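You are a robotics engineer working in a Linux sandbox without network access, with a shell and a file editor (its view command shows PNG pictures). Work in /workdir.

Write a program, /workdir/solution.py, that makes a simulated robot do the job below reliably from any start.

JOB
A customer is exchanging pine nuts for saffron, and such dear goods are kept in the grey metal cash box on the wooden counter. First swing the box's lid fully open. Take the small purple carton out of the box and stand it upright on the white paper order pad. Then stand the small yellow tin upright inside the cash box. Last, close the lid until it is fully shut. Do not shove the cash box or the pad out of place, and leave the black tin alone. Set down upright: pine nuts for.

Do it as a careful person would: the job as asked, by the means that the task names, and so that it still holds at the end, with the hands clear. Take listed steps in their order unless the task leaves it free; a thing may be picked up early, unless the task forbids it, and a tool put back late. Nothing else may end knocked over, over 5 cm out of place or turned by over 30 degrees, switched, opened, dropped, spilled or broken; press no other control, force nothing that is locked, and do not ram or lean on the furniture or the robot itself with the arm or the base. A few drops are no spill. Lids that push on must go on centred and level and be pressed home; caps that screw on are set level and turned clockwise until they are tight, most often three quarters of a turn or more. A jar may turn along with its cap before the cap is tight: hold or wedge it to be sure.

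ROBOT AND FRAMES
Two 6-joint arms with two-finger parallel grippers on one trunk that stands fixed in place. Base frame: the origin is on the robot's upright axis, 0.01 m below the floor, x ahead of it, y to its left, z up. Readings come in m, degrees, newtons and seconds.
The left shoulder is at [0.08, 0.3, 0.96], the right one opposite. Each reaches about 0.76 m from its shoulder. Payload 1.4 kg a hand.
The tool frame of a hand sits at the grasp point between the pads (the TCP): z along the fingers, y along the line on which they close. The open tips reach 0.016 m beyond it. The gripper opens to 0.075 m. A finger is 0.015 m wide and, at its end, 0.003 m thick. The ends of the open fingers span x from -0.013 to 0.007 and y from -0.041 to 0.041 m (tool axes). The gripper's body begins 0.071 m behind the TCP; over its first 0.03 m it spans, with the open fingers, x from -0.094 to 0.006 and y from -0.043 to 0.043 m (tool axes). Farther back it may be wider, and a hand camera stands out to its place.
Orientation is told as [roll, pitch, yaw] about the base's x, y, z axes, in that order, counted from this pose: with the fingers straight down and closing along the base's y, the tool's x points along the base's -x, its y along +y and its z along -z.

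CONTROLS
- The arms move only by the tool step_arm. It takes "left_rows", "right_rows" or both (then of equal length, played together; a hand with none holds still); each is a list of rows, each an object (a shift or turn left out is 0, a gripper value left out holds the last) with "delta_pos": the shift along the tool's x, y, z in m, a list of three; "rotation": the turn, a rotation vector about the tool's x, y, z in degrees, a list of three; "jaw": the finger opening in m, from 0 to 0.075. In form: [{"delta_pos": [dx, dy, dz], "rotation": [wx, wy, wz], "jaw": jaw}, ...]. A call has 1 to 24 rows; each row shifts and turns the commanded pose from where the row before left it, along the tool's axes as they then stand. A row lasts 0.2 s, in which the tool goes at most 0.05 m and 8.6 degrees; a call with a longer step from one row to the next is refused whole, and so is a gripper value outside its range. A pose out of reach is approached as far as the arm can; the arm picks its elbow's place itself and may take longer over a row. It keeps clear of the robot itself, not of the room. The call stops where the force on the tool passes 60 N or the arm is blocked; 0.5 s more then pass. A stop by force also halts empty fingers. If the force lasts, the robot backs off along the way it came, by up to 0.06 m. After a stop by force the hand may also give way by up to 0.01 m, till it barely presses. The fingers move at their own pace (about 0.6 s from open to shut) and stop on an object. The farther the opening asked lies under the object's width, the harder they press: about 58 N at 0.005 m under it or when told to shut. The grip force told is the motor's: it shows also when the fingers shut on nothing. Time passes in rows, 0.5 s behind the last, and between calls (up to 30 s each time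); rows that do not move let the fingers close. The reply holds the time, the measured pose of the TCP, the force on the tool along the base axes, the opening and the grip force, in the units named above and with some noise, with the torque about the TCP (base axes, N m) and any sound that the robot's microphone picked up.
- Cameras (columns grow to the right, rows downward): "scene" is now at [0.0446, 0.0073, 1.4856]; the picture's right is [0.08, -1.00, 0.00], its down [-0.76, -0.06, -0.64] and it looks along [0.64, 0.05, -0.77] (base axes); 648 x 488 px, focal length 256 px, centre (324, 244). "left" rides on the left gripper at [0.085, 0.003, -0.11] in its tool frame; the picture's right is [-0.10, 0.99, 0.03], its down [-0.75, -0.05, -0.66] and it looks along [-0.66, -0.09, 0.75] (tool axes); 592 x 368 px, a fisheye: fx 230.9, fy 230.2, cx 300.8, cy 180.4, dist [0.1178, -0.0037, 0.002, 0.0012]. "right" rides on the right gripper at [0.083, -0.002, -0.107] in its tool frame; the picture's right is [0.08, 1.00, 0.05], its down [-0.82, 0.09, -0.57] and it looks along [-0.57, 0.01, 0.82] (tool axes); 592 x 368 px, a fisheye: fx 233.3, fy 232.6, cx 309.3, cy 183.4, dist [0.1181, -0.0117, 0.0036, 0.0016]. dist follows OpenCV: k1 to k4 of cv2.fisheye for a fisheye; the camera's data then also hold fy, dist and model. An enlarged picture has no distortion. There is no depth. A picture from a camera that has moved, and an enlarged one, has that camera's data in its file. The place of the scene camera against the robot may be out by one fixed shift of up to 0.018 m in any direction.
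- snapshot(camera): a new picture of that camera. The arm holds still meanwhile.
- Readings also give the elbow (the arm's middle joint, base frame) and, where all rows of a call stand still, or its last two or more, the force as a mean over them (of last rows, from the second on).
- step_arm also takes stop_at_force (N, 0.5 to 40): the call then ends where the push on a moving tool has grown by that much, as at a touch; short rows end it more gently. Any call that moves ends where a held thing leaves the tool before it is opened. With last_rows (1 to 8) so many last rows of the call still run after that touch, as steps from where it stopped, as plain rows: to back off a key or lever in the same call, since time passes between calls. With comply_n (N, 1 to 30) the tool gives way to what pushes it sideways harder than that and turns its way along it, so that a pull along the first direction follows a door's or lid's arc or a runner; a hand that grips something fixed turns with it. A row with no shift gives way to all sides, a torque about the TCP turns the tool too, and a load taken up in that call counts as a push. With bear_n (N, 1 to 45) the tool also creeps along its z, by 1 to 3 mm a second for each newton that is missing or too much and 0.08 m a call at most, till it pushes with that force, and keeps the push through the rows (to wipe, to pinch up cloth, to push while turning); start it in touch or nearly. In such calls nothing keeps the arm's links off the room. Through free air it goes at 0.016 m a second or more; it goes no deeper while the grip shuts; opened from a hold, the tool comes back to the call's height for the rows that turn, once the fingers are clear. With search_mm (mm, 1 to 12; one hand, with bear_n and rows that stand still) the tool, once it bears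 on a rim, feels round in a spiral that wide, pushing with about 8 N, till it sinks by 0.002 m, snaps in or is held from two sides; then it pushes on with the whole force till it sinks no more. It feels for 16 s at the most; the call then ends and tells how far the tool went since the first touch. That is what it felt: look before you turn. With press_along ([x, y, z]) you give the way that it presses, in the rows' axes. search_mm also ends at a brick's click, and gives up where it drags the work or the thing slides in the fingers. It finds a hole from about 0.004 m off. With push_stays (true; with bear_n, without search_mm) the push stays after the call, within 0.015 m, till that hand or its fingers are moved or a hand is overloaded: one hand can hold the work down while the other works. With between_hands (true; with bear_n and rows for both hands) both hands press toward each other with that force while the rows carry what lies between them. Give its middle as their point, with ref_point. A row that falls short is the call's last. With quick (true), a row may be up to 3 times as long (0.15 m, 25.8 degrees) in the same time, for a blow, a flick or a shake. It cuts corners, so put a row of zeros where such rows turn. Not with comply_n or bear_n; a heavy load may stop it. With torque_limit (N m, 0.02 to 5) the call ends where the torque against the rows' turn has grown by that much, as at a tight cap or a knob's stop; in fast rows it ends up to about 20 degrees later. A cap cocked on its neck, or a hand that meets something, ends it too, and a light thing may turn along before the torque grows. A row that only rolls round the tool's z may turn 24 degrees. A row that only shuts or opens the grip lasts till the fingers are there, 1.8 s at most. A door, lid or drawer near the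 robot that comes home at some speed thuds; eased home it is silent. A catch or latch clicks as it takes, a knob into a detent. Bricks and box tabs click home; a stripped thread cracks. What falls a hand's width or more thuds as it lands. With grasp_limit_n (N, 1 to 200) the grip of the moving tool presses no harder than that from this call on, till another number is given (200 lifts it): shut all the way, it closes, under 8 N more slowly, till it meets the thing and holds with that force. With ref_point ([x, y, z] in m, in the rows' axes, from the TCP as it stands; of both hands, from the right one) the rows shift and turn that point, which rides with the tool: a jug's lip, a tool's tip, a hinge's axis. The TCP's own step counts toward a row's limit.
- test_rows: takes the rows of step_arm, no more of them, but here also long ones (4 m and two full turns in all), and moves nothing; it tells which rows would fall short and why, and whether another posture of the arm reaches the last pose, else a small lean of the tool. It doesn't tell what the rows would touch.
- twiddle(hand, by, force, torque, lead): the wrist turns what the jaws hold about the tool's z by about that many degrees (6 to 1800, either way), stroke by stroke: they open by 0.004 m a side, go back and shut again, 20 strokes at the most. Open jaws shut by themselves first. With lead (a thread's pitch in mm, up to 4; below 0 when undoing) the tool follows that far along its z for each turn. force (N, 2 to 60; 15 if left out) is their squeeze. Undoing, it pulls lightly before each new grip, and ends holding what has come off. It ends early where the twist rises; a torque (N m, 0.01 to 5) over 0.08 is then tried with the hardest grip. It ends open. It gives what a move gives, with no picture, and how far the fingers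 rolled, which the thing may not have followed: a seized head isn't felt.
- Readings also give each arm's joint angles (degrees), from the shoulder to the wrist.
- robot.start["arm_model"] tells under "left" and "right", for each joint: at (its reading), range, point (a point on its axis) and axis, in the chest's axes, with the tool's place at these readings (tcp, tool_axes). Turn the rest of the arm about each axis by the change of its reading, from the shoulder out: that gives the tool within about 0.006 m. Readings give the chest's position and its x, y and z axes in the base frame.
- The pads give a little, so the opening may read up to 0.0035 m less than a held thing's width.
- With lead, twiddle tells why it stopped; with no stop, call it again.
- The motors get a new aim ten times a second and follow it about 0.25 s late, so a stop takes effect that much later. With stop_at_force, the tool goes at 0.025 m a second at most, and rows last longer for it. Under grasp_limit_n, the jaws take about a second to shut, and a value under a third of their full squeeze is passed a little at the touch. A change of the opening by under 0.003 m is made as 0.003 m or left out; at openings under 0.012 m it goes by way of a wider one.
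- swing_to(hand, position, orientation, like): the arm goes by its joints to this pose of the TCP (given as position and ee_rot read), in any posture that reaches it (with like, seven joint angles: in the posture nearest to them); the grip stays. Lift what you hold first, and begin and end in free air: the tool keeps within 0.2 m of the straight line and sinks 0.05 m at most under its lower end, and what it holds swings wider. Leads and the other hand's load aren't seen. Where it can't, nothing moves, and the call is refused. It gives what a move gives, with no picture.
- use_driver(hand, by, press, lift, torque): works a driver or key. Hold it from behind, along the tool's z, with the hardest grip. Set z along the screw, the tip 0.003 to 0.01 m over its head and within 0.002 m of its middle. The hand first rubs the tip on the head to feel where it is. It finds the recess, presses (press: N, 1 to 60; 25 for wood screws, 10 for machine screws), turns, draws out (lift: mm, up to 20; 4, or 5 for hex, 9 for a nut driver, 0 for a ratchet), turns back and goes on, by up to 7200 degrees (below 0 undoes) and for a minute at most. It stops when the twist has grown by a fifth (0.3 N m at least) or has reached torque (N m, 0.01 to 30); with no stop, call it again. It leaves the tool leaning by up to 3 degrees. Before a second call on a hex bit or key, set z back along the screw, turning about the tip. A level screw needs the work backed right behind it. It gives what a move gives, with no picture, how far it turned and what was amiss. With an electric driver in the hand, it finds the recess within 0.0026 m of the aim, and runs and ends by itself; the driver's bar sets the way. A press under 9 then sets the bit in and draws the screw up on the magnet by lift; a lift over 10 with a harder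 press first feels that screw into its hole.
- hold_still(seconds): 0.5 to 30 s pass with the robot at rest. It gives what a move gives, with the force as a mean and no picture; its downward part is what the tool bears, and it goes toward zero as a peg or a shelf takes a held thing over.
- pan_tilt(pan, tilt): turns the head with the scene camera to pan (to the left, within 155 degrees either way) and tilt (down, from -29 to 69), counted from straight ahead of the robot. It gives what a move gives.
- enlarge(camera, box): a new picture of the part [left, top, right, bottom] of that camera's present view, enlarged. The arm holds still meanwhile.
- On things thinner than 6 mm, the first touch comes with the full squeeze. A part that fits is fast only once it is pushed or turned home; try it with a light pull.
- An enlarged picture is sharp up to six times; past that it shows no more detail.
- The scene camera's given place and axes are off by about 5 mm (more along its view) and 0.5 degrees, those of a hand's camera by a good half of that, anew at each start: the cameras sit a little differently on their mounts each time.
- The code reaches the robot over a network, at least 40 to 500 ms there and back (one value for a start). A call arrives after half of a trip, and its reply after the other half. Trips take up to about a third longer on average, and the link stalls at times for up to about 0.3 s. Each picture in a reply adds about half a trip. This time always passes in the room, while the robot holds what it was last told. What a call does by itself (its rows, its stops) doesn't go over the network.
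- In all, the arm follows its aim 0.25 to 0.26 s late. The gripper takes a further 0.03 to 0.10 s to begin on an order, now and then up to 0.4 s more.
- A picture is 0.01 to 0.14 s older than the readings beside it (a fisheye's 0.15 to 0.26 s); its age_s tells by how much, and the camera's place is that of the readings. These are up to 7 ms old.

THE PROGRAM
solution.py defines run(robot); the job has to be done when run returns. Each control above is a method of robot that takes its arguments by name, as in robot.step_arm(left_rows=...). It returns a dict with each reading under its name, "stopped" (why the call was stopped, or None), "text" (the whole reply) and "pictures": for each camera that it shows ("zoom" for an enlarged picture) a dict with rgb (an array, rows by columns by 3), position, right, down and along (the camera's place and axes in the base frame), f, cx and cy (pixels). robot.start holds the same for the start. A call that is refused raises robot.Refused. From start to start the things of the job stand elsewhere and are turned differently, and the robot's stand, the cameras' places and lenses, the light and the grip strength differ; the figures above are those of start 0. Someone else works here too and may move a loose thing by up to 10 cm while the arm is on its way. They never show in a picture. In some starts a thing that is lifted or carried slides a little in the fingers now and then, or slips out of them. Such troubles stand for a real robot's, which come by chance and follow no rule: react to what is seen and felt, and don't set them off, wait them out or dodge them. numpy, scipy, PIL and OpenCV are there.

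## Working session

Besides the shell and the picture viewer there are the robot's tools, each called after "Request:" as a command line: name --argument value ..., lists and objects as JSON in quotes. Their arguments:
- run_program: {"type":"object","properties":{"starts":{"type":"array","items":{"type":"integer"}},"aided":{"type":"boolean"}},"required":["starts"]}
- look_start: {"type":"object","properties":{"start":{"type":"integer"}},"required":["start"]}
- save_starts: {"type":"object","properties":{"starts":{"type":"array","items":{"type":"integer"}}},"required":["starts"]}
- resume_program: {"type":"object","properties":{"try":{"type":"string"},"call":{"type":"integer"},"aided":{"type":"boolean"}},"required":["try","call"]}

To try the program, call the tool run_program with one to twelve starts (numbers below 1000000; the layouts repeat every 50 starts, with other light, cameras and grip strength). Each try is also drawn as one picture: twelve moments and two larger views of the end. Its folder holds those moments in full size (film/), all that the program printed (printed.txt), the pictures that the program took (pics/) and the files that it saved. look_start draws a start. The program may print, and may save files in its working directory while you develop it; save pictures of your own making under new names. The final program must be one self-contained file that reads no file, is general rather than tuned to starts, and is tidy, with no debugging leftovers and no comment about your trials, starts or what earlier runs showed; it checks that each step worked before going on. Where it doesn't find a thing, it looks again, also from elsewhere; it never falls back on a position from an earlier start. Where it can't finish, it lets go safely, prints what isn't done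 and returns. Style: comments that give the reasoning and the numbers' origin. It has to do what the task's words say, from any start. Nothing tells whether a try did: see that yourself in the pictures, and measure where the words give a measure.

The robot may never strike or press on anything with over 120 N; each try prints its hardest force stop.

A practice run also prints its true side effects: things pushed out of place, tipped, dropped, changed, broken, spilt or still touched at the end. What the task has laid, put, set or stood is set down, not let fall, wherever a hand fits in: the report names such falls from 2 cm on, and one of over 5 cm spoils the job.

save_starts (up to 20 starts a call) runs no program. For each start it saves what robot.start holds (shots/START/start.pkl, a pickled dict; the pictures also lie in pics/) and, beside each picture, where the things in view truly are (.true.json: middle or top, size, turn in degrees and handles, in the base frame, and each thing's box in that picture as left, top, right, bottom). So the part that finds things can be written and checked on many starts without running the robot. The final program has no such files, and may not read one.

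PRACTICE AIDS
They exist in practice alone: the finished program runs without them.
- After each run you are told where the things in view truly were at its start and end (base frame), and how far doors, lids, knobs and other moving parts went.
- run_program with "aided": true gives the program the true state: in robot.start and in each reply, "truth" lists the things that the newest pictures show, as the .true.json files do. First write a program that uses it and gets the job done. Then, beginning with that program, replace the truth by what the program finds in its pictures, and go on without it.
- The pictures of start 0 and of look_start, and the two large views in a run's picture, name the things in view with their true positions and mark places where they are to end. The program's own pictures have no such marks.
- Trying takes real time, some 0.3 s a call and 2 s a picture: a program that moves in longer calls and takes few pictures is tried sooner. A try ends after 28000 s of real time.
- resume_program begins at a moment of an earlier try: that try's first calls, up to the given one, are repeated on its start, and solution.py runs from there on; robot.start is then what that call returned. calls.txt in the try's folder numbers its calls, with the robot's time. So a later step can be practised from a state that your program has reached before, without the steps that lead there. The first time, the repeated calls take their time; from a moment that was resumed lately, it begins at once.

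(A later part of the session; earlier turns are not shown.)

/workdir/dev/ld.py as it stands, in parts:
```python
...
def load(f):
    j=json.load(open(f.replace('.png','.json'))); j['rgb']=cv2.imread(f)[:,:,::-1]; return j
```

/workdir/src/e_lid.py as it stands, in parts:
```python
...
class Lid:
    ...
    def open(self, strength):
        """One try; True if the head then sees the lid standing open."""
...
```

View /workdir/pics/m.png

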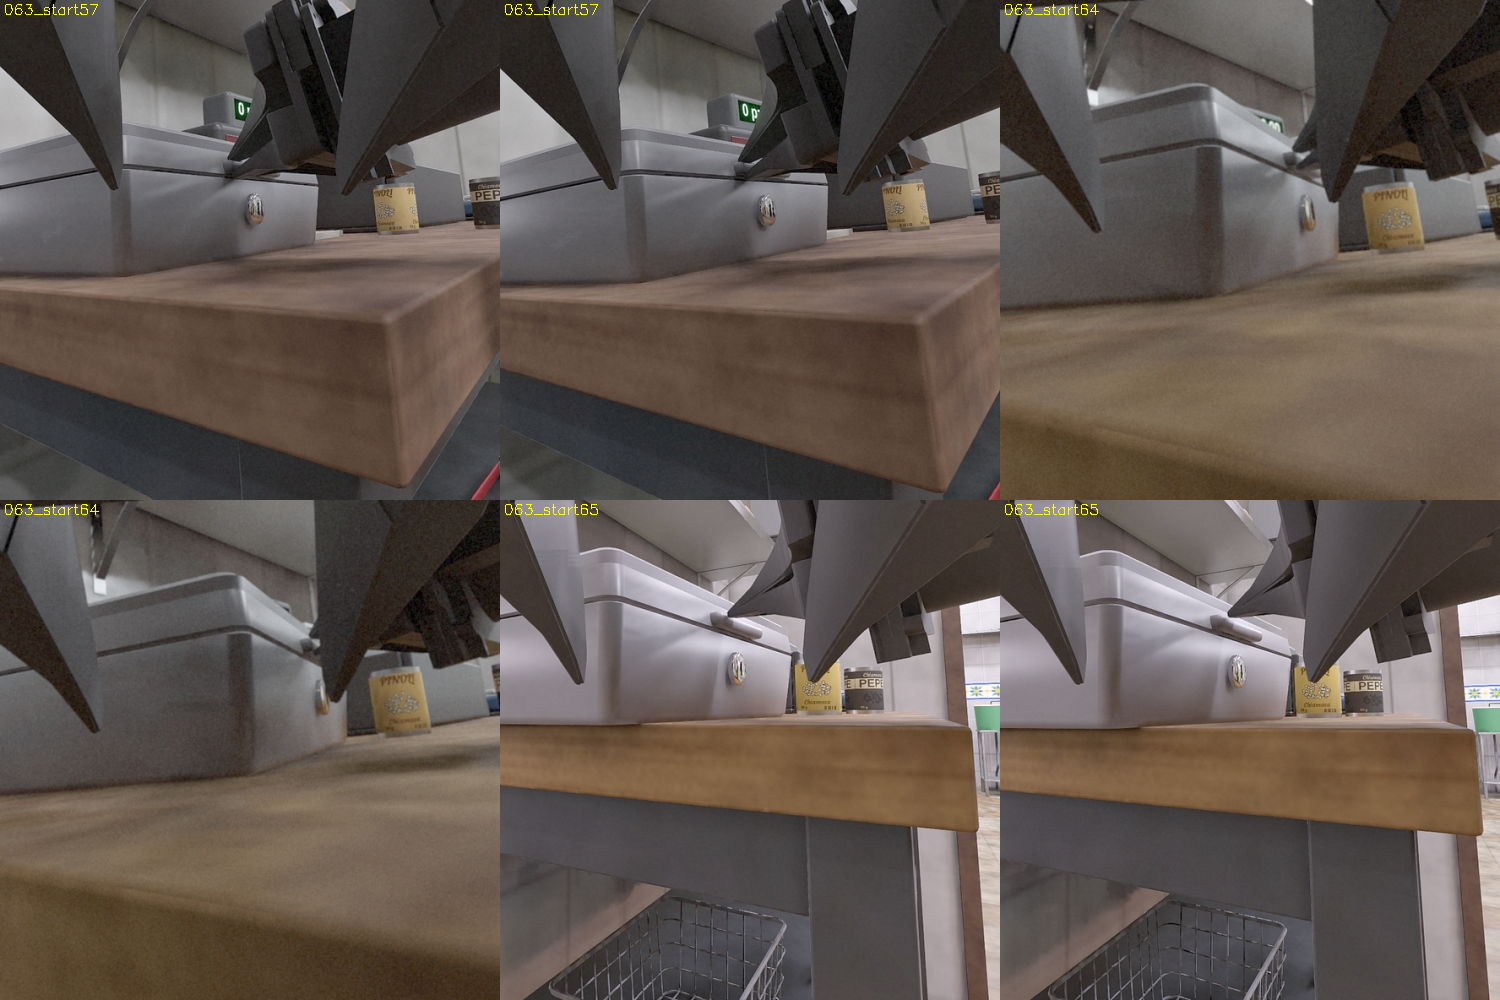

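```bash
cd /workdir && cat src/b_see.py src/d_head.py
```

```text
# ---------------------------------------------------------------- pictures

def densest(samples, start, width):
    """The densest spot of a cloud of samples near start (mean shift)."""
    spot = np.array(start, float)
    for factor in (3, 2, 2, 1, 1, 1, 1):
        weight = np.exp(-0.5 * (((samples - spot) / (factor * width)) ** 2).sum(1)) + 1e-30
        spot = weight @ samples / weight.sum()
    return spot


class View:
    """A picture with its camera and with colours that the light does not change.

    red = ln(R/G) and yellow = ln(G/B) are counted from the picture's commonest
    tint, which is the grey of wall, box and robot. On that scale the wood lies
    near (0.24, 0.30), the tin's label near (0.16, 0.6) and the carton near
    (0.43, -0.4).
    """

    def __init__(self, picture, whole=None):
        self.picture = picture
        self.eye = np.array(picture["position"], float)
        self.axes = np.column_stack([picture[name] for name in ("right", "down", "along")])
        # The offset of 6 grey levels keeps the grain of dark parts from looking coloured.
        log = np.log(cv2.GaussianBlur(picture["rgb"].astype(np.float32), (0, 0), 0.7) + 6)
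        tint = log[..., :2] - log[..., 1:]
        self.grey = whole.grey if whole else densest(tint[::3, ::3][log[::3, ::3, 1] > 3], (0, 0), 0.04)
        self.red, self.yellow = np.moveaxis(tint - self.grey, 2, 0)
        self.wood = ramp(np.minimum(self.red / 0.24, self.yellow / 0.30), 0.15, 0.75)
        wooden = self.wood >= 0.8 * self.wood.max()
        self.wood_tint = whole.wood_tint if whole else densest(tint[wooden][::9] - self.grey, (0.24, 0.30), 0.04)
        self.light = log.mean(2) - np.percentile(log.mean(2)[wooden], 60)

    def pixels(self, points):
        camera = self.picture
        x, y, z = np.moveaxis((points - self.eye) @ self.axes, -1, 0)
        if camera.get("model") == "fisheye":
            radius = np.hypot(x, y) + 1e-12
            angle = np.arctan2(radius, z)
            scale = angle * np.polyval([*camera["dist"][::-1], 1], angle ** 2) / radius
        else:
            scale = 1 / np.maximum(z, 1e-3)
        return camera["cx"] + camera["f"] * x * scale, camera["cy"] + camera.get("fy", camera["f"]) * y * scale

    def sample(self, image, points, outside=0.0):
        columns, rows = self.pixels(points)
        return map_coordinates(image, [rows, columns], order=1, cval=outside)


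class Screen:
    """The plane through a point that faces an eye; outlines are compared on it, in metres."""

    def __init__(self, eye, point):
        self.eye, self.point = eye, point
        self.distance = np.linalg.norm(point - eye)
        self.normal = unit(point - eye)
        across = unit(np.cross(self.normal, UP))
        self.axes = np.array([across, np.cross(across, self.normal)])

    def flat(self, points):
        rays = points - self.eye
        return rays @ self.axes.T * (self.distance / (rays @ self.normal))[..., None]

    def solid(self, flat):
        return self.point + flat @ self.axes

    def hull(self, points):
        flat = self.flat(points)
        return flat[cv2.convexHull(flat.astype(np.float32), returnPoints=False)[:, 0]]


def along_outline(polygon, count):
    """Evenly spaced points on a counter-clockwise polygon, and the outward normals there."""
    sides = np.roll(polygon, -1, 0) - polygon
    lengths = np.linalg.norm(sides, axis=1) + 1e-12
    ends = np.cumsum(lengths)
    at = (np.arange(count) + 0.5) / count * ends[-1]
    side = np.searchsorted(ends, at)
    forward = sides[side] / lengths[side, None]
    points = polygon[side] + forward * (at - ends[side] + lengths[side])[:, None]
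    return points, forward[:, ::-1] * [1, -1]


def beyond_outline(polygon, points):
    """Signed distance of points from a counter-clockwise polygon (outside is positive)."""
    sides = np.roll(polygon, -1, 0) - polygon
    offsets = points[:, None] - polygon
    share = np.clip((offsets * sides).sum(2) / ((sides ** 2).sum(1) + 1e-18), 0, 1)
    gaps = np.linalg.norm(offsets - share[..., None] * sides, axis=2)
    outward = np.sign(offsets[..., 0] * sides[:, 1] - offsets[..., 1] * sides[:, 0])
    return (gaps * outward)[np.arange(len(points)), gaps.argmin(1)]


def rounded_rectangle(half_x, half_y, radius, height):
    angles = np.radians([corner + step for corner in (0, 90, 180, 270) for step in (1, 30, 60, 89)])
    cos, sin = np.cos(angles), np.sin(angles)
    return np.column_stack([np.sign(cos) * (half_x - radius) + radius * cos,
                            np.sign(sin) * (half_y - radius) + radius * sin,
                            np.full(len(angles), height)])


# ---------------------------------------------------------------- things

class Thing:
    """An upright thing: the middle of its foot, its heading and its size against the usual one.

    A kind of thing gives its shape and its colour. The usual sizes only start
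    the fit; place, heading and size all come from the pictures.
    """

    headings = (0,)
    least_score = 0.4

    def __init__(self, foot, heading=0.0, scale=1.0):
        self.foot, self.heading, self.scale = np.array(foot, float), heading, scale

    def moved(self, shift):
        return type(self)(self.foot + shift, self.heading, self.scale)

    def at(self, local):
        """A point of the usual-size shape in the base frame."""
        return self.foot + self.scale * np.asarray(local) @ turn(UP, self.heading).T

    def covers(self, points, margin=0.0):
        """Whether the points lie over the thing's footprint, by at least the margin."""
        local = (points - self.foot) @ turn(UP, self.heading)
        return bool((abs(local[..., :2]) < np.multiply(self.size[:2], self.scale / 2) - margin).all())

    @property
    def height(self):
        return self.size[2] * self.scale

    @property
    def middle(self):
        return self.foot + UP * self.height / 2

    def points(self):
        return self.at(grid(np.linspace(-0.5, 0.5, 3), np.linspace(-0.5, 0.5, 5), (0, 0.5, 1)) * self.size)

    def outline(self, screen):
        return screen.hull(self.points())

    def doubt(self, view):
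        """What speaks against a match, beyond its colour."""
        return 0.0

    def best_shift(self, view, image, directions, reach):
        """Slide the outline along two directions to where it is fullest of the thing's colour."""
        screen = Screen(view.eye, self.middle)
        rim, normals = along_outline(self.outline(screen), 36)
        step = min(self.size[:2]) / 12
        centre = rim.mean(0)
        inside, outside = np.vstack([rim - step * normals, (rim[::2] + centre) / 2]), rim + 1.5 * step * normals
        # The upper part counts more, since the box's wall may hide the lower one.
        weights = 1 + (inside[:, 1] - centre[1]) / np.ptp(rim[:, 1])
        steps = np.arange(-(reach // step), reach // step + 1) * step
        shifts = np.stack(np.meshgrid(steps, steps), -1).reshape(-1, 2) @ directions
        scores = (view.sample(image, screen.solid(inside) + shifts[:, None]) @ weights / weights.sum()
                  - view.sample(image, screen.solid(outside) + shifts[:, None]).mean(1))
        return scores.max(), self.moved(shifts[scores.argmax()])

    def edges(self, view, image, reach):
        """Points in space on the rays where the thing's colour ends, near its outline."""
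        screen = Screen(view.eye, self.middle)
        rim, normals = along_outline(self.outline(screen), 120)
        offsets = np.linspace(-1.5, 1.5, 61) * reach
        lines = rim[:, None] + offsets[:, None] * normals[:, None]
        profiles = view.sample(image, screen.solid(lines), outside=np.nan)
        seen = ~np.isnan(profiles).any(1)
        profiles = gaussian_filter1d(np.nan_to_num(profiles), 0.7, axis=0, mode="wrap")
        fall = -gaussian_filter1d(profiles, 2.5, axis=1, order=1, mode="nearest")
        best = (fall * np.exp(-0.5 * (offsets / (1.5 * reach)) ** 2)).argmax(1)
        before = np.arange(len(offsets)) < best[:, None]
        drop = (profiles * before).max(1) - np.where(before, 1, profiles).min(1)
        return screen.solid(lines[np.arange(len(rim)), best][seen & (drop > 0.45)])

    def fitted(self, view, image, freedom):
        """Fit the outline to the colour's edges.

        freedom is how far x, y, z, heading and scale may plausibly be off.
        Returns the fitted thing and the share of its outline that was seen.
        """
        start, freedom = np.array([*self.foot, self.heading, self.scale]), np.array(freedom)
        screen = Screen(view.eye, self.middle)
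        noise = max(0.0006, 0.5 * screen.distance / view.picture["f"])

        def varied(change):
            values = start + change * freedom
            return type(self)(values[:3], *values[3:])

        def misfit(change):
            gaps = beyond_outline(varied(change).outline(screen), edges) / noise
            # Stray edges count little (Cauchy), and neighbouring points err together (0.3).
            return np.r_[0.3 * np.sign(gaps) * np.sqrt(np.log1p((gaps / slack) ** 2)) * slack, change]

        change = np.zeros(5)
        for part in (1, 0.7, 0.4, 0.3):
            reach = max(part * min(self.size[:2]) / 6, 2.5 * noise)
            slack = max(1, reach / noise / 4)
            edges = screen.flat(varied(change).edges(view, image, reach))
            if len(edges) < 15:
                return self, 0.0
            change = least_squares(misfit, change, diff_step=1e-3, max_nfev=15).x
        gaps = beyond_outline(varied(change).outline(screen), edges)
        return varied(change), (abs(gaps) < 3 * noise).sum() / 120


class Box(Thing):
    """The shut cash box. Its own x runs from the lock to the hinge, its y to the left."""

    name = "cash box"
    size = (0.168, 0.250, 0.087)
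    headings = range(-45, 46, 5)
    HINGE = np.array([0.0855, 0, 0.055])
    STOP = 105

    def lock(self):
        return Lock(self.at((-0.088, 0, 0.020)), self.heading, self.scale)

    def opened(self):
        """Points on the walls and on the lid at its stop."""
        walls = along_outline(rounded_rectangle(0.082, 0.123, 0.002, 0)[:, :2], 100)[0]
        lid = grid(np.linspace(-0.09, 0.08, 15), np.linspace(-0.127, 0.127, 21), (self.HINGE[2], self.size[2]))
        return self.at([*((x, y, z) for x, y in walls for z in (0, 0.03, self.HINGE[2])),
                        *(self.HINGE + (lid - self.HINGE) @ turn([0, 1, 0], self.STOP).T)])

    def points(self):
        x, y, z = self.size
        return self.at(np.vstack([rounded_rectangle(x / 2, y / 2, 0.008, 0.012),
                                  rounded_rectangle(x / 2, y / 2, 0.008, z - 0.010),
                                  rounded_rectangle(x / 2 - 0.010, y / 2 - 0.010, 0.008, z)]))

    @staticmethod
    def colour(view):
        return (1 - view.wood) * ramp(view.light, -0.55, -0.25)


class Pad(Thing):
    name = "order pad"
    size = (0.090, 0.127, 0.008)
    headings = range(-90, 90, 10)

    @staticmethod
    def colour(view):
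        """White paper, or the red strip that binds it."""
        return np.maximum(ramp(view.light, 0.15, 0.65) * (1 - view.wood), ramp(view.red - view.yellow, 0.2, 0.5))

    def doubt(self, view):
        """Unlike other white or red patches, the pad has wood all round it."""
        ring = along_outline(rounded_rectangle(0.06, 0.08, 0.01, 0)[:, :2], 40)[0]
        return 0.5 * (1 - view.sample(view.wood, self.at(np.pad(ring, ((0, 0), (0, 1))))).mean())


class Carton(Thing):
    name = "purple carton"
    size = (0.035, 0.066, 0.060)
    headings = range(-90, 90, 15)
    least_score = 0.25
    squeeze = 10

    def holds(self):
        """The headings from which a hand can take it, each with the width between the jaws."""
        return [(self.heading + 90 * quarter, self.size[1 - quarter % 2] * self.scale) for quarter in range(4)]

    @staticmethod
    def colour(view):
        return ramp(np.minimum(view.red, -view.yellow), 0.05, 0.25) * ramp(view.red, 0.95, 0.75)


class Tin(Thing):
    name = "yellow tin"
    size = (0.046, 0.046, 0.0595)
    squeeze = 25

    def holds(self):
        return [(heading, self.size[0] * self.scale) for heading in range(-105, 106, 15)]

    @staticmethod
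    def colour(view):
        """Yellower for its redness than the wood, whose own hue changes with the light."""
        hue = np.clip(view.wood_tint[1] / max(view.wood_tint[0], 0.1), 1.15, 1.8)
        return ramp(view.yellow - hue * np.maximum(view.red, 0.08), 0.06, 0.18)

    def outline(self, screen):
        """The near side of the label; the metal top and rims have no colour of their own."""
        radius, towards = self.size[0] * self.scale / 2, screen.eye - self.foot
        spread = np.arccos(min(radius / np.hypot(*towards[:2]), 0.9))
        angles = np.arctan2(towards[1], towards[0]) + np.linspace(-spread, spread, 15)
        arc = self.foot + radius * np.column_stack([np.cos(angles), np.sin(angles), 0 * angles])
        return screen.flat(np.vstack([arc + 0.07 * self.height * UP, arc[::-1] + 0.93 * self.height * UP]))


class Lock(Thing):
    """The shiny disc in the middle of the box's front wall, just under the lid's lip. It mirrors the wood."""

    size = (0.020, 0.020, 0.020)

    @staticmethod
    def colour(view):
        return ramp(view.red + view.yellow, 0.12, 0.4)

    def points(self):
        radius = self.size[2] / 2
        return self.at(rounded_rectangle(radius, radius, radius, 0)[:, ::-1] + [0, 0, radius])


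def search(view, kind):
    """The best match for a kind of thing on the part of the counter that the arms reach, or None."""
    image = kind.colour(view)
    spots = grid(np.arange(0.33, 0.8, 0.12), np.arange(-0.5, 0.35, 0.12), [COUNTER])
    matches = [kind(spot, heading).best_shift(view, image, np.eye(3)[:2], 0.06)
               for spot in spots for heading in kind.headings]
    score, thing = max(matches, key=lambda match: match[0] - match[1].doubt(view))
    return thing if score > kind.least_score else None


# ---------------------------------------------------------------- the head camera

class Head:
    """The scene camera. It has no depth, so it places things as if the counter were COUNTER high."""

    def __init__(self, robot):
        self.robot = robot
        self.view = None

    def look(self, pan=-8, tilt=50):
        self.robot.pan_tilt(pan=pan, tilt=tilt)
        self.view = View(self.robot.snapshot(camera="scene")["pictures"]["scene"])

    def close_up(self, point, width):
        """An enlarged picture that is so many metres wide at the point."""
        view = self.view
        rows, columns = view.light.shape
        half = np.array([1, rows / columns]) * view.picture["f"] * width / 2 / np.linalg.norm(point - view.eye)
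        middle = np.clip(view.pixels(point), half, [columns, rows] - half)
        box = [int(edge) for edge in (*(middle - half), *(middle + half))]
        return View(self.robot.enlarge(camera="scene", box=box)["pictures"]["zoom"], view)

    def find(self, kind):
        """The thing in the present view, or None."""
        thing = search(self.view, kind)
        if thing is None:
            return None
        near = self.close_up(thing.middle, max(kind.size) + 0.25)
        thing, share = thing.fitted(near, kind.colour(near), (0.02, 0.02, 1e-5, 10, 0.04))
        note(kind.name, near, thing, share)
        return thing if share > 0.25 else None

    def rear_edge(self, box):
        """The change of colour across the shut box's rear edge, in steps of 0.2 mm, where no arm hides it."""
        strip = box.at(grid(np.arange(0.05, 0.13, 0.0002), np.linspace(-0.11, -0.04, 40), [Box.size[2]]))
        view = self.close_up(strip.mean(0), 0.3)
        return gaussian_filter1d(view.sample(Box.colour(view), strip).reshape(-1, 40).mean(1), 4, order=1)

    def sees_lid_up(self, box):
        """The lid rests only shut or at its stop, and there it hides the wood behind the box."""
        self.look()
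        strip = box.at(grid(np.linspace(0.11, 0.14, 6), np.linspace(-0.1, -0.03, 12), [Box.size[2]]))
        say("wood behind", self.view.sample(self.view.wood, strip).mean())
        return self.view.sample(self.view.wood, strip).mean() < 0.4

    def lock_of(self, box):
        """Where the lock is; it shows whether the lid is up or down."""
        view = self.close_up(box.lock().middle, 0.3)
        return box.lock().best_shift(view, Lock.colour(view), np.eye(3)[:2], 0.04)[1].foot
```

```bash
cd /workdir && cat src/f_carry.py dev/x_hold.py dev/dbg.py dev/build.sh dev/l.sh dev/g.sh; ls dev
```

```text
# ---------------------------------------------------------------- carrying things

BITE = 0.022                # the TCP goes this far below a thing's top: above its middle, so that it hangs plumb
LIFT = 0.085                # carried things clear the tins and the box's wall (0.06) though the arm sags


TILTS = (10, 18, 25, 32, 39, 45, 50, 55)     # beyond 55 degrees the hand's camera would touch the counter

# A stance is the TCP's x, y and z with the hand's heading and tilt.
Grip = namedtuple("Grip", "cost arm stance width opening")


def pose_of(stance):
    return stance[:3], hand_axes(*stance[3:])


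def shifted(stance, by):
    return stance + [*by, 0, 0]


def grip_stance(thing, heading, tilt):
    """The fingers reach 4 mm past the thing's axis, so that a short aim still grips it."""
    return np.array([*(thing.foot + (thing.height - BITE) * UP + 0.004 * level(heading)), heading, tilt])


def within_reach(arm, stance):
    return np.array([*arm.reachable(*pose_of(stance)), *stance[3:]])


class Room:
    """What stands on the counter, as a cloud of points, and how a hand can get in between."""

    def __init__(self, view, box, solids, harmless):
        """solids and harmless are lists of the points of known things."""
        heights = COUNTER + np.arange(0, 0.25, 0.03)
        nearest = min(points[:, 0].min() for points in solids + harmless)
        bare = cv2.blur(view.wood * ramp(view.light, -1.1, -0.7), (5, 5))
        # Unknown things stand where neither wood nor a known thing shows. They are as high
        # as a tin at least, and may reach up for as long as no wood shows behind them.
        points = grid(np.arange(nearest - 0.05, 0.85, 0.012), np.arange(-0.55, box.foot[1], 0.012), heights)
        filled = view.sample(bare, points) < 0.45
        for known in solids + harmless:
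            screen = Screen(view.eye, known.mean(0))
            filled[filled] = beyond_outline(screen.hull(known), screen.flat(points[filled])) > 0.008
        columns = np.logical_and.accumulate(filled.reshape(-1, len(heights)), axis=1)
        columns[:, :3] = columns[:, :1]
        self.points = np.vstack([points[columns.ravel()], *solids])
        disc = np.array([radius * level(angle) for radius in (0.015, 0.035, 0.055) for angle in range(0, 360, 20)])
        spots = grid(np.arange(nearest - 0.06, 0.62, 0.04), np.arange(-0.3, box.foot[1], 0.04), [COUNTER])
        self.free_spots = spots[(view.sample(bare, spots[:, None] + disc) > 0.5).all(1)]

    def strain(self, arm, stance, opening):
        """The cost of going down to a stance: joints near their limits, things near the hand, awkward angles."""
        bearing, own = arm.bearing_of(stance[:3]), shifted(stance, arm.offset)
        slack = arm.slack([pose_of(shifted(own, 0.025 * UP))])
        if slack < 2:
            return np.inf
        high = within_reach(arm, shifted(own, LIFT * UP))
        slack = min(slack, arm.slack([pose_of(own), pose_of(high)]))
        if slack < 2:
            return np.inf
        spare = arm.slack([pose_of(shifted(own, 0.025 * UP + 0.02 * level(bearing)))])
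        near = self.points[np.linalg.norm(self.points - stance[:3], axis=1) < 0.3] + arm.offset
        gap = min(hand_gap(near, *pose_of(each), opening) for each in (own, high))
        return (8 * ramp(slack, 8, 0) + 12 * ramp(spare, 5, -20) + 10 * ramp(gap, 0.025, 0)
                + 3000 * max(0.004 - gap, 0) + 0.2 * abs(stance[4] - 25) + 0.04 * abs(stance[3] - bearing))

    def grips(self, arms, things):
        """For each arm, tilt and gripped width: the cheapest grip on any of the things, the first being preferred."""
        best = {}
        for arm, thing, tilt in product(arms, things, TILTS):
            bearing = arm.bearing_of(thing.foot)
            for heading, width in thing.holds():
                stance = grip_stance(thing, bearing + wrap(heading - bearing), tilt)
                # Wide jaws forgive more error of aim, narrow ones fit in beside a wall.
                for opening in {min(width + play, OPEN) for play in (0.012, 0.026)}:
                    cost = (self.strain(arm, stance, opening) + 400 * (width + 0.026 - opening)
                            + 100 * np.linalg.norm(thing.foot - things[0].foot))
                    if cost < (best[arm, tilt, width].cost if (arm, tilt, width) in best else np.inf):
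                        best[arm, tilt, width] = Grip(cost, arm, stance, width, opening)
        return best

    def plan(self, arms, thing, goals, stops):
        """The grips with which to take the thing and to set it down.

        It goes to one of the goals, or else to a stop from which the other
        hand, or the same in a better posture, can take it on. The hand's tilt
        has to stay the same on the way, as the thing is to stay upright.
        """
        def standing(spots):
            return self.grips(arms, [type(thing)(spot, heading, thing.scale)
                                     for spot in spots for heading in thing.headings])

        def trip(starts, ends):
            return min(((starts[key].cost + ends[key].cost, starts[key], ends[key]) for key in starts if key in ends),
                       key=lambda option: option[0], default=(np.inf, None, None))

        here, there = self.grips(arms, [thing]), standing(goals)
        best = trip(here, there)
        self.info = f"direct {best[0]:.0f}"
        for stop in stops if best[0] > 40 else ():
            between = standing([stop])
            first = trip(here, between)
            cost = first[0] + trip(between, there)[0] + 10
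            if cost < best[0]:
                best = cost, *first[1:]
                self.second = trip(between, there)
        return best

    def go(self, arm, end, **options):
        """Move through the air to a stance, drawing the hand in on the way as far as keeps it clear."""
        heading, fingers = heading_of(np.cross(arm.aim_axes[:, 1], UP)), arm.aim_axes[:, 2]
        start = np.array([*arm.aim, heading, heading_of((-fingers[2], fingers @ level(heading)))])

        def path(pulls):
            corners = [start, *(shifted(stance, -pull * level(arm.bearing_of(stance[:3])))
                                for stance, pull in zip((start, end), pulls)), end]
            return [within_reach(arm, stance) for first, second in zip(corners, corners[1:])
                    for stance in np.linspace(first, second, 1 + int(np.ceil(
                        max(abs(second - first) / [0.02, 0.02, 0.02, 7, 7]))))[1:]]

        def risk(stances):
            poses = [pose_of(stance) for stance in stances]
            gaps = np.array([hand_gap(self.points + arm.offset, *pose, OPEN) for pose in poses])
            return (np.maximum(1 - gaps / 0.04, 0) ** 2).sum() + 0.01 * len(poses) + max(-arm.slack(poses), 0) * 100

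        stances = min(map(path, product((0, 0.05, 0.1, 0.16), repeat=2)), key=risk)
        say("go", len(stances), risk(stances))
        return arm.follow([pose_of(stance) for stance in stances], **options)


class Errand:
    """Takes one thing with one hand and stands it elsewhere."""

    def __init__(self, room, thing, take, put):
        self.room, self.thing, self.take, self.put, self.arm = room, thing, take, put, take.arm

    def do(self):
        arm = self.arm
        if self.pick_up():
            self.set_down()
        self.room.go(arm, arm.home, jaw=OPEN)

    def sight(self, expected, reach):
        """Where the hand's camera sees the thing, or None."""
        view = self.arm.look()
        image = expected.colour(view)
        score, seen = expected.best_shift(view, image, np.array([level(self.take.stance[3] + 90), UP]), reach)
        seen, share = seen.fitted(view, image, (0.02, 0.02, 0.02, 2, 0.01))
        note("hand", view, seen, share)
        say("sight", (seen.foot - expected.foot) * 1000, seen.heading - expected.heading, score, share)
        return type(seen)(seen.foot, expected.heading, expected.scale) if score > 0.2 and share > 0.15 else None

    def over(self, thing, height):
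        return shifted(grip_stance(thing, *self.take.stance[3:]), height * UP)

    def rise(self, stance):
        """Go straight up from where the hand is, as far as the reach lets it."""
        arm = self.arm
        low = np.array([*arm.aim[:2], arm.position[2], *stance[3:]])
        return arm.follow([pose_of(within_reach(arm, shifted(low, height * UP)))
                           for height in np.linspace(0.01, LIFT + 0.01, 6)], step=0.01)

    def pick_up(self):
        """False if it has to be planned anew."""
        arm, take = self.arm, self.take
        seen = self.thing.moved(arm.offset)
        self.room.go(arm, self.over(seen, LIFT), jaw=take.opening)
        seen = self.sight(seen, 0.045)
        if seen is None:
            return False
        # A large difference from the head's view means that the thing has been moved, unless it repeats.
        offset = seen.foot - self.thing.foot
        surprise = min(np.linalg.norm((offset - known)[:2]) for known in (arm.offset, arm.doubted_offset))
        arm.doubted_offset = offset
        say("offset", offset * 1000)
        if surprise > 0.028:
            return False
        arm.offset = offset
        if arm.slack([pose_of(shifted(grip.stance, offset + 0.02 * UP)) for grip in (take, self.put)]) < 0:
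            return False
        across = level(take.stance[3] + 90)
        # The jaws open only some mm wider than the carton is long; if a tip lands on it, try to either side.
        for aside in (0, 0.003, -0.003, 0.006, -0.006):
            arm.move(*pose_of(within_reach(arm, self.over(seen, 0.052))), step=0.01)
            seen = self.sight(seen, 0.02)
            if seen is None:
                return False
            target = self.over(seen, 0)[:3] + aside * across
            arm.settle(target, 0.001, across[None])
            if arm.lower(target, steer=0.6):
                break
        else:
            self.rise(take.stance)
            return False
        arm.offset = seen.foot - self.thing.foot
        say("down", (arm.position - target) * 1000)
        note("down", arm.look(), seen, 0)
        arm.set_jaws(0, grasp_limit_n=seen.squeeze)
        say("gripped", arm.width, take.width)
        if abs(arm.width - take.width) > 0.009:
            arm.set_jaws(take.opening)
            self.rise(take.stance)
            return False
        return self.rise(take.stance) and self.holding()

    def holding(self):
        say("holding", self.arm.width)
        return self.arm.width > self.take.width - 0.012

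    def set_down(self):
        arm = self.arm
        stance = shifted(self.put.stance, arm.offset)
        self.room.go(arm, shifted(stance, (LIFT + 0.01) * UP))
        if not self.holding():
            return
        arm.follow([pose_of(within_reach(arm, shifted(stance, height * UP))) for height in (0.07, 0.05)], step=0.01)
        if arm.lower(stance[:3] + 0.015 * UP, steer=0.6):
            arm.lower(stance[:3] - 0.03 * UP)
        say("standing", (arm.position - stance[:3]) * 1000)
        arm.shift(0.005 * UP)
        arm.set_jaws(self.put.opening)
        say("released")
        self.rise(stance)
        say("risen")


TA,HA,SK,TB,YB,GRIP,ZA,DEPTH=66,-58,5,80,0.022,15,0.034,0.019
def wrench(arm, position, axes, force, torque=np.zeros(3)):
    joints = arm.joints(position, axes); p0, R0 = arm.pose(joints); tau = []; torque=torque+np.cross(0.014*axes[:,2],force)
    for step in 0.01*np.eye(6):
        p, R = arm.pose(joints+step); tau.append(((p-p0)@force + np.radians(rotvec(R@R0.T))@torque)/np.radians(0.01))
    return arm.pose(np.clip(joints+np.degrees(np.array(tau)/arm.STIFFNESS),arm.LOWEST,arm.HIGHEST))
_SEEN=[]
def both(robot, goals, step=0.008):
    n=max(int(max(np.linalg.norm(p-a.aim)/step, np.linalg.norm(rotvec(a.aim_axes.T@R))/8))+1 for a,(p,R) in goals.items()); kw={}
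    for a,(p,R) in goals.items():
        w=rotvec(a.aim_axes.T@R)
        kw[a.side+'_rows']=[dict(delta_pos=((p-a.aim)@(a.aim_axes@from_rotvec(w*i/n))/n).tolist(),rotation=(w/n).tolist()) for i in range(n)]
        a.aim,a.aim_axes=p,R
    t=robot.test_rows(**kw)['text']
    if 'every row' not in t: say('TEST',t[:300].replace('\n',' '))
    r=robot.step_arm(**kw)
    for a in goals: a.read(r)
    return r
def locate(lid):
    arm=lid.arm; arm.travel(*lid.before(0.07, 0.05), jaw=OPEN); arm.move(*lid.before(-0.005, 0.05)); lid.aim_at_lock(0.05)
    lid.touch_wall(0.04); arm.move(*lid.before(-0.03, 0.025), step=0.01); lid.aim_at_lock(0.024)
def pic(job,box,tag):
    v=job.head.close_up(box.at((-0.07,0.06,0.05)),0.45); note(tag,v,None,0)
def run(robot):
    job=Job(robot); job.right.park(); job.left.park(); box=job.find(Box); A,B=job.left,job.right
    la,lb=Lid(job.arms,job.head,box),Lid(job.arms,job.head,box); la.arm,la.skew,lb.arm,lb.skew=A,-10,B,SK
    lb.flip=-1; u,v=level(box.heading),level(box.heading+90)
    ax=hand_axes(box.heading+HA,TA); dg=level(box.heading+HA); pa=box.at((-0.058,0.124,ZA))-ax@[0,OPEN/2,TIP]
    A.travel(pa-0.045*dg+0.09*UP,ax); A.move(pa-0.045*dg+0.02*UP,ax)
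    view,lock=A.look(),box.lock(); score,seen=lock.best_shift(view,Lock.colour(view),np.array([np.cross(UP,dg),UP]),0.04); say('A lock',(seen.foot-lock.foot)*1000,score); note('lk',view,seen,score)
    if score>0.3: pa=pa+seen.foot-lock.foot
    A.move(pa-0.035*dg,ax); A.settle(pa,0.002,np.array([np.cross(UP,dg),UP]))
    locate(lb)
    bx=hand_axes(box.heading+lb.skew,TB,-90); pb=lb.rim(0)+0.006*UP+YB*v-TIP*bx[:,2]
    B.move(pb-0.02*u,bx,jaw=0.03,step=0.01); B.settle(pb,0.0015,UP[None]); B.shift(((pb-B.aim)@u+0.0)*u,step=0.005); say('at lip',(B.position-pb)*1000)
    B.set_jaws(0,grasp_limit_n=200); say('lip',B.width,(B.position-pb)*1000,B.joints(pb,bx)); pb=B.position; bx=B.axes
    for i in range(12):
        was=A.position; A.shift(0.007*dg+np.clip(pa[2]-A.position[2],-0.003,0.003)*UP,step=0.005)
        if i>1 and (A.position-was)@-v<0.003: break
    say('A at',(A.position-pa)*1000,A.joints(pa,ax)); pa=A.position; ax=A.axes; B.heard=''
    def pull(P,D,L):
        F=P*(-v-0.05*u); FA=F-D*UP+min(P/3,4)*dg; R=turn(v,0.08*L); tip=pb+0.014*bx[:,2]
        r=both(robot,{A:wrench(A,pa,ax,FA,np.cross(OPEN/2*ax[:,1],FA)),B:wrench(B,tip-0.014*R@bx[:,2],R@bx,L*UP-0.85*F,0.02*L*v+0.015*L*u)})
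        say('L',L,round(P),np.round((A.position-pa)*1000),np.round((B.position-pb)*1000),B.width*1000,np.round(rotvec(B.axes@bx.T),1),r['right_ft_force'],round(B.joints(B.aim,B.aim_axes)[3]),round(np.linalg.norm(B.aim-B.position)*1000))
        return _T['cash box lid']['now']>6 or _T['cash box']['tilt']>4 or B.width<0.003 or r['stopped']
    pull(6,0,2); pull(12,3,3)
    A.look(); note('A',View(robot.enlarge(camera='left',box=[160,70,400,220])['pictures']['zoom']),None,0)
    for L in (4,6,8,*range(10,30)):
        D=min(max(1.3*L-6,0.5*L),17)
        if pull(max(D/0.6+2,12),D,L): break
    note('A',View(robot.enlarge(camera='left',box=[160,70,400,220])['pictures']['zoom']),None,0); print('RES L',L,_state()[:50],B.width,A.width)
def felt(arm):
    q=arm.joints(arm.position,arm.axes); p0,R0=arm.pose(q); J=[]
    for step in 0.01*np.eye(6):
        p,R=arm.pose(q+step); J.append(np.r_[p+0.014*R[:,2]-p0-0.014*R0[:,2],np.radians(rotvec(R@R0.T))]/np.radians(0.01))
    w=np.linalg.solve(J,np.radians(arm.joints(arm.aim,arm.aim_axes)-q)*arm.STIFFNESS); return w[:3],w[3:]


import pickle as _pk, traceback as _tb
np.set_printoptions(precision=3, suppress=True, linewidth=200)
_OUT, _T, _N, _LOG = [], {}, [0], []
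def _state():
    l, b = _T.get('cash box lid'), _T.get('cash box')
    if not l or not b: return ''
    _T.setdefault('_b0', b); d = (np.array(b['centre']) - _T['_b0']['centre']) * 1000
    s = f"lid {l['now']} box {d[0]:.0f},{d[1]:.0f} y{b['yaw'] - _T['_b0']['yaw']:.0f} t{b['tilt']}"
    for n in ('saffron carton', 'pine nut tin'):
        if n in _T:
            t = _T[n]; k = (t['centre'], t['tilt'], t['yaw'])
            if _T.get('_' + n) != k: s += f" {n.split()[-1]} {t['centre']} t{t['tilt']} y{t['yaw']:.0f}"
            _T['_' + n] = k
    return s
def say(*a):
    _LOG.append(f'#{_N[0]} ' + ' '.join(str(np.round(x, 3 if abs(x).max() < 2 else 1)) if isinstance(x, np.ndarray) else f'{x:.4g}' if isinstance(x, float) else str(x) for x in a) + ' || ' + _state())
def note(tag, view, thing, score):
    _OUT.append(dict(tag=tag, picture=view.picture, grey=view.grey, n=_N[0], truth=dict(_T), thing=thing and (type(thing).__name__, thing.foot, thing.heading, thing.scale)))
    if thing: say('see', tag, thing.foot, float(thing.heading), float(thing.scale), 'score', float(score))
class _Wrap:
    def __init__(s, robot): s.robot, s.start, s.Refused = robot, robot.start, robot.Refused; s.take(robot.start)
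    def take(s, r): _T.update({t['name']: t for t in r.get('truth', []) if 'centre' in t})
    def __getattr__(s, name):
        def f(**kw):
            r = getattr(s.robot, name)(**kw); _N[0] += 1; s.take(r)
            h = [l for l in r['text'].splitlines() if l.startswith('heard')]
            if r.get('stopped') or h: say('!!', r.get('stopped'), h)
            return r
        return f
_run = run
def run(robot):
    try: _run(_Wrap(robot))
    except Exception as e: print(repr(e)); _LOG.append(_tb.format_exc())
    finally:
        say('end'); _pk.dump(_OUT, open('out.pkl', 'wb')); open('log.txt', 'w').write('\n'.join(_LOG) + '\n')
cd /workdir; cat src/[a-z]_*.py $1 dev/dbg.py > solution.py; python dev/chk.py
# logs of a run (default: the last), without the lines that match a pattern
cd /workdir; n=$1; [ "$n" = "-" ] && n=$(ls runs | tail -1 | cut -c1-3)
for r in runs/$n*; do echo "== $r"; grep -v '^ ' $r/log.txt | grep -v "${2:-see }" | sed 's/lid 105.0 box/B/; s/  */ /g; s/\[ /[/g; s/ \]/]/g' | cut -c1-${3:-190}; done
# logs of a run (default: the last), only the lines that match a pattern
cd /workdir; n=$1; [ "$n" = "-" ] && n=$(ls runs | tail -1 | cut -c1-3)
for r in runs/$n*; do echo "== $r"; grep -v '^ ' $r/log.txt | grep -E "$2" | sed 's/lid 105.0 box/B/; s/  */ /g; s/\[ /[/g; s/ \]/]/g' | sed "${4:-s/ carton \[.*//; s/ tin \[.*//}" | cut -c1-${3:-190}; done
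build.sh
chk.py
dbg.py
dyn.py
e1.py
g.sh
kin.py
l.sh
lay.py
ld.py
lib0.py
m2.py
m3.py
mk.py
mont.py
p1.py
p2.py
p3.py
p4.py
p5.py
p6.py
p7.py
p8.py
p9.py
see.py
t1.py
t10.py
t11.py
t12.py
t13.py
t14.py
t15.py
t16.py
t17.py
t18.py
t19.py
t2.py
t20.py
t21.py
t22.py
t23.py
t24.py
t25.py
t26.py
t27.py
t28.py
t3.py
t4.py
t5.py
t6.py
t7.py
t8.py
t9.py
tab.py
v.py
w.py
x_arc.py
x_flick.py
x_hold.py
x_lock.py
x_look.py
```

```bash
cd /workdir && ls runs | tail -32 | tr '\n' ' '; ls runs/062_start57; cat dev/x_lock.py | head -30; python - <<'E'
import json,glob
f=sorted(glob.glob('shots/0/pics/*scene*.true.json'))[0]
d=json.load(open(f))
for t in (d if isinstance(d,list) else d.get('things',d)): print(t)
E
```

```text
052_start62 052_start64 052_start65 052_start66 052_start79 053_start57 053_start64 054_start57 054_start64 055_start57 055_start64 056_start57 056_start62 056_start7 057_start62 057_start64 057_start65 057_start79 058_start64 059_start57 059_start64 059_start65 060_start57 060_start64 060_start65 061_start64 062_start57 062_start64 062_start65 063_start57 063_start64 063_start65 calls.txt
film
film.png
log.txt
out.pkl
pics
printed.txt
solution.py
def zoom(robot,arm,tag):
    robot.snapshot(camera=arm.side); p=robot.enlarge(camera=arm.side,box=[215,95,455,245])['pictures']['zoom']; _OUT.append(dict(tag=tag,picture=p))
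def run(robot):
    job=Job(robot); job.right.park(); job.left.park()
    lid=Lid(job.arms,job.head,job.find(Box)); lid.has_room(job.find(Tin)); arm=lid.arm; u=lid.ahead
    arm.travel(*lid.before(0.07, 0.05), jaw=OPEN); arm.move(*lid.before(-0.005, 0.05)); lid.sight_lock(0.05)
    lid.touch_wall(-0.022,0.04); arm.move(*lid.before(-0.03, 0.025), step=0.01); lid.sight_lock(0.024)
    print('N',_N[0],repr(lid.box.foot.tolist()),lid.box.heading,lid.box.scale,_T['cash box lid']['pivot'])
    P=lambda:np.array(_T['cash box lid']['handles'][0]); p0=P(); b0=lid.box
    for side,h in ((0,-0.024),(0.035,-0.024),(0,-0.024),(0,0.005),(0,0.018),(0.05,0.012)):
        lid.box=b0.moved(P()-p0); p1=P()
        pos,ax=lid.hand(lid.rim(0,0,side)+h*UP,80)
        arm.move(pos-0.018*u,ax,step=0.01); arm.settle(pos,0.001,UP[None])
        for i in range(14):
            arm.shift(0.003*u)
            if (P()-p1)@u>0.0015: break
        print(side,h,'gap',round(((arm.position-pos)@u-(P()-p1)@u)*1000,1),'z',round((arm.position-pos)[2]*1000,1),'lead',round((arm.aim-arm.position)@u*1000,1)); zoom(robot,arm,'z')
        arm.shift(-0.025*u)
{'name': 'cash box lid', 'centre': [0.509, 0.063, 0.988], 'handles': [[0.423, 0.075, 0.971]], 'moves': 'turns', 'axis': [0.15, 0.99, 0.0], 'pivot': [0.597, 0.05, 0.965], 'now': -0.0, 'shut_open': [0.0, 105.0], 'box': [264, 203, 367, 267]}
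{'name': 'saffron carton', 'centre': [0.491, 0.065, 0.944], 'size': [0.066, 0.035, 0.06], 'yaw': 82.0, 'tilt': 0, 'foot_top_z': [0.914, 0.974]}
{'name': 'order pad', 'centre': [0.626, -0.152, 0.914], 'size': [0.127, 0.09, 0.008], 'yaw': 174.0, 'tilt': 0, 'foot_top_z': [0.91, 0.918], 'box': [374, 206, 405, 240]}
{'name': 'pine nut tin', 'centre': [0.506, -0.137, 0.939], 'size': [0.045, 0.045, 0.058], 'yaw': -167.0, 'tilt': 0, 'foot_top_z': [0.91, 0.968], 'box': [379, 233, 400, 259]}
{'name': 'pepper tin', 'centre': [0.435, -0.318, 0.939], 'size': [0.045, 0.045, 0.058], 'yaw': 79.0, 'tilt': 0, 'foot_top_z': [0.91, 0.968], 'box': [449, 258, 473, 278]}
{'name': 'cash box', 'centre': [0.511, 0.063, 0.937], 'size': [0.254, 0.171, 0.054], 'yaw': -98.0, 'tilt': 0, 'foot_top_z': [0.91, 0.964], 'box': [265, 250, 360, 276]}
{'name': 'cash register void key', 'centre': [0.656, -0.343, 1.078], 'handles': [[0.656, -0.343, 1.082]], 'moves': 'slides', 'axis': [0.0, 0.0, -1.0], 'now': -0.0, 'shut_open': [0.0, 0.004], 'box': [463, 171, 480, 180]}
{'name': 'cash register drawer release key', 'centre': [0.662, -0.395, 1.078], 'handles': [[0.662, -0.395, 1.082]], 'moves': 'slides', 'axis': [0.0, 0.0, -1.0], 'now': -0.0, 'shut_open': [0.0, 0.004], 'box': [481, 171, 499, 179]}
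{'name': 'cash register drawer', 'centre': [0.683, -0.491, 0.944], 'handles': [[0.562, -0.506, 0.998]], 'moves': 'slides', 'axis': [-0.99, -0.12, 0.0], 'now': 0.0, 'shut_open': [0.0, 0.24], 'box': [446, 218, 606, 248]}
{'name': 'cash register bag key', 'centre': [0.706, -0.337, 1.078], 'handles': [[0.706, -0.337, 1.082]], 'moves': 'slides', 'axis': [0.0, 0.0, -1.0], 'now': -0.0, 'shut_open': [0.0, 0.004], 'box': [456, 161, 472, 169]}
```

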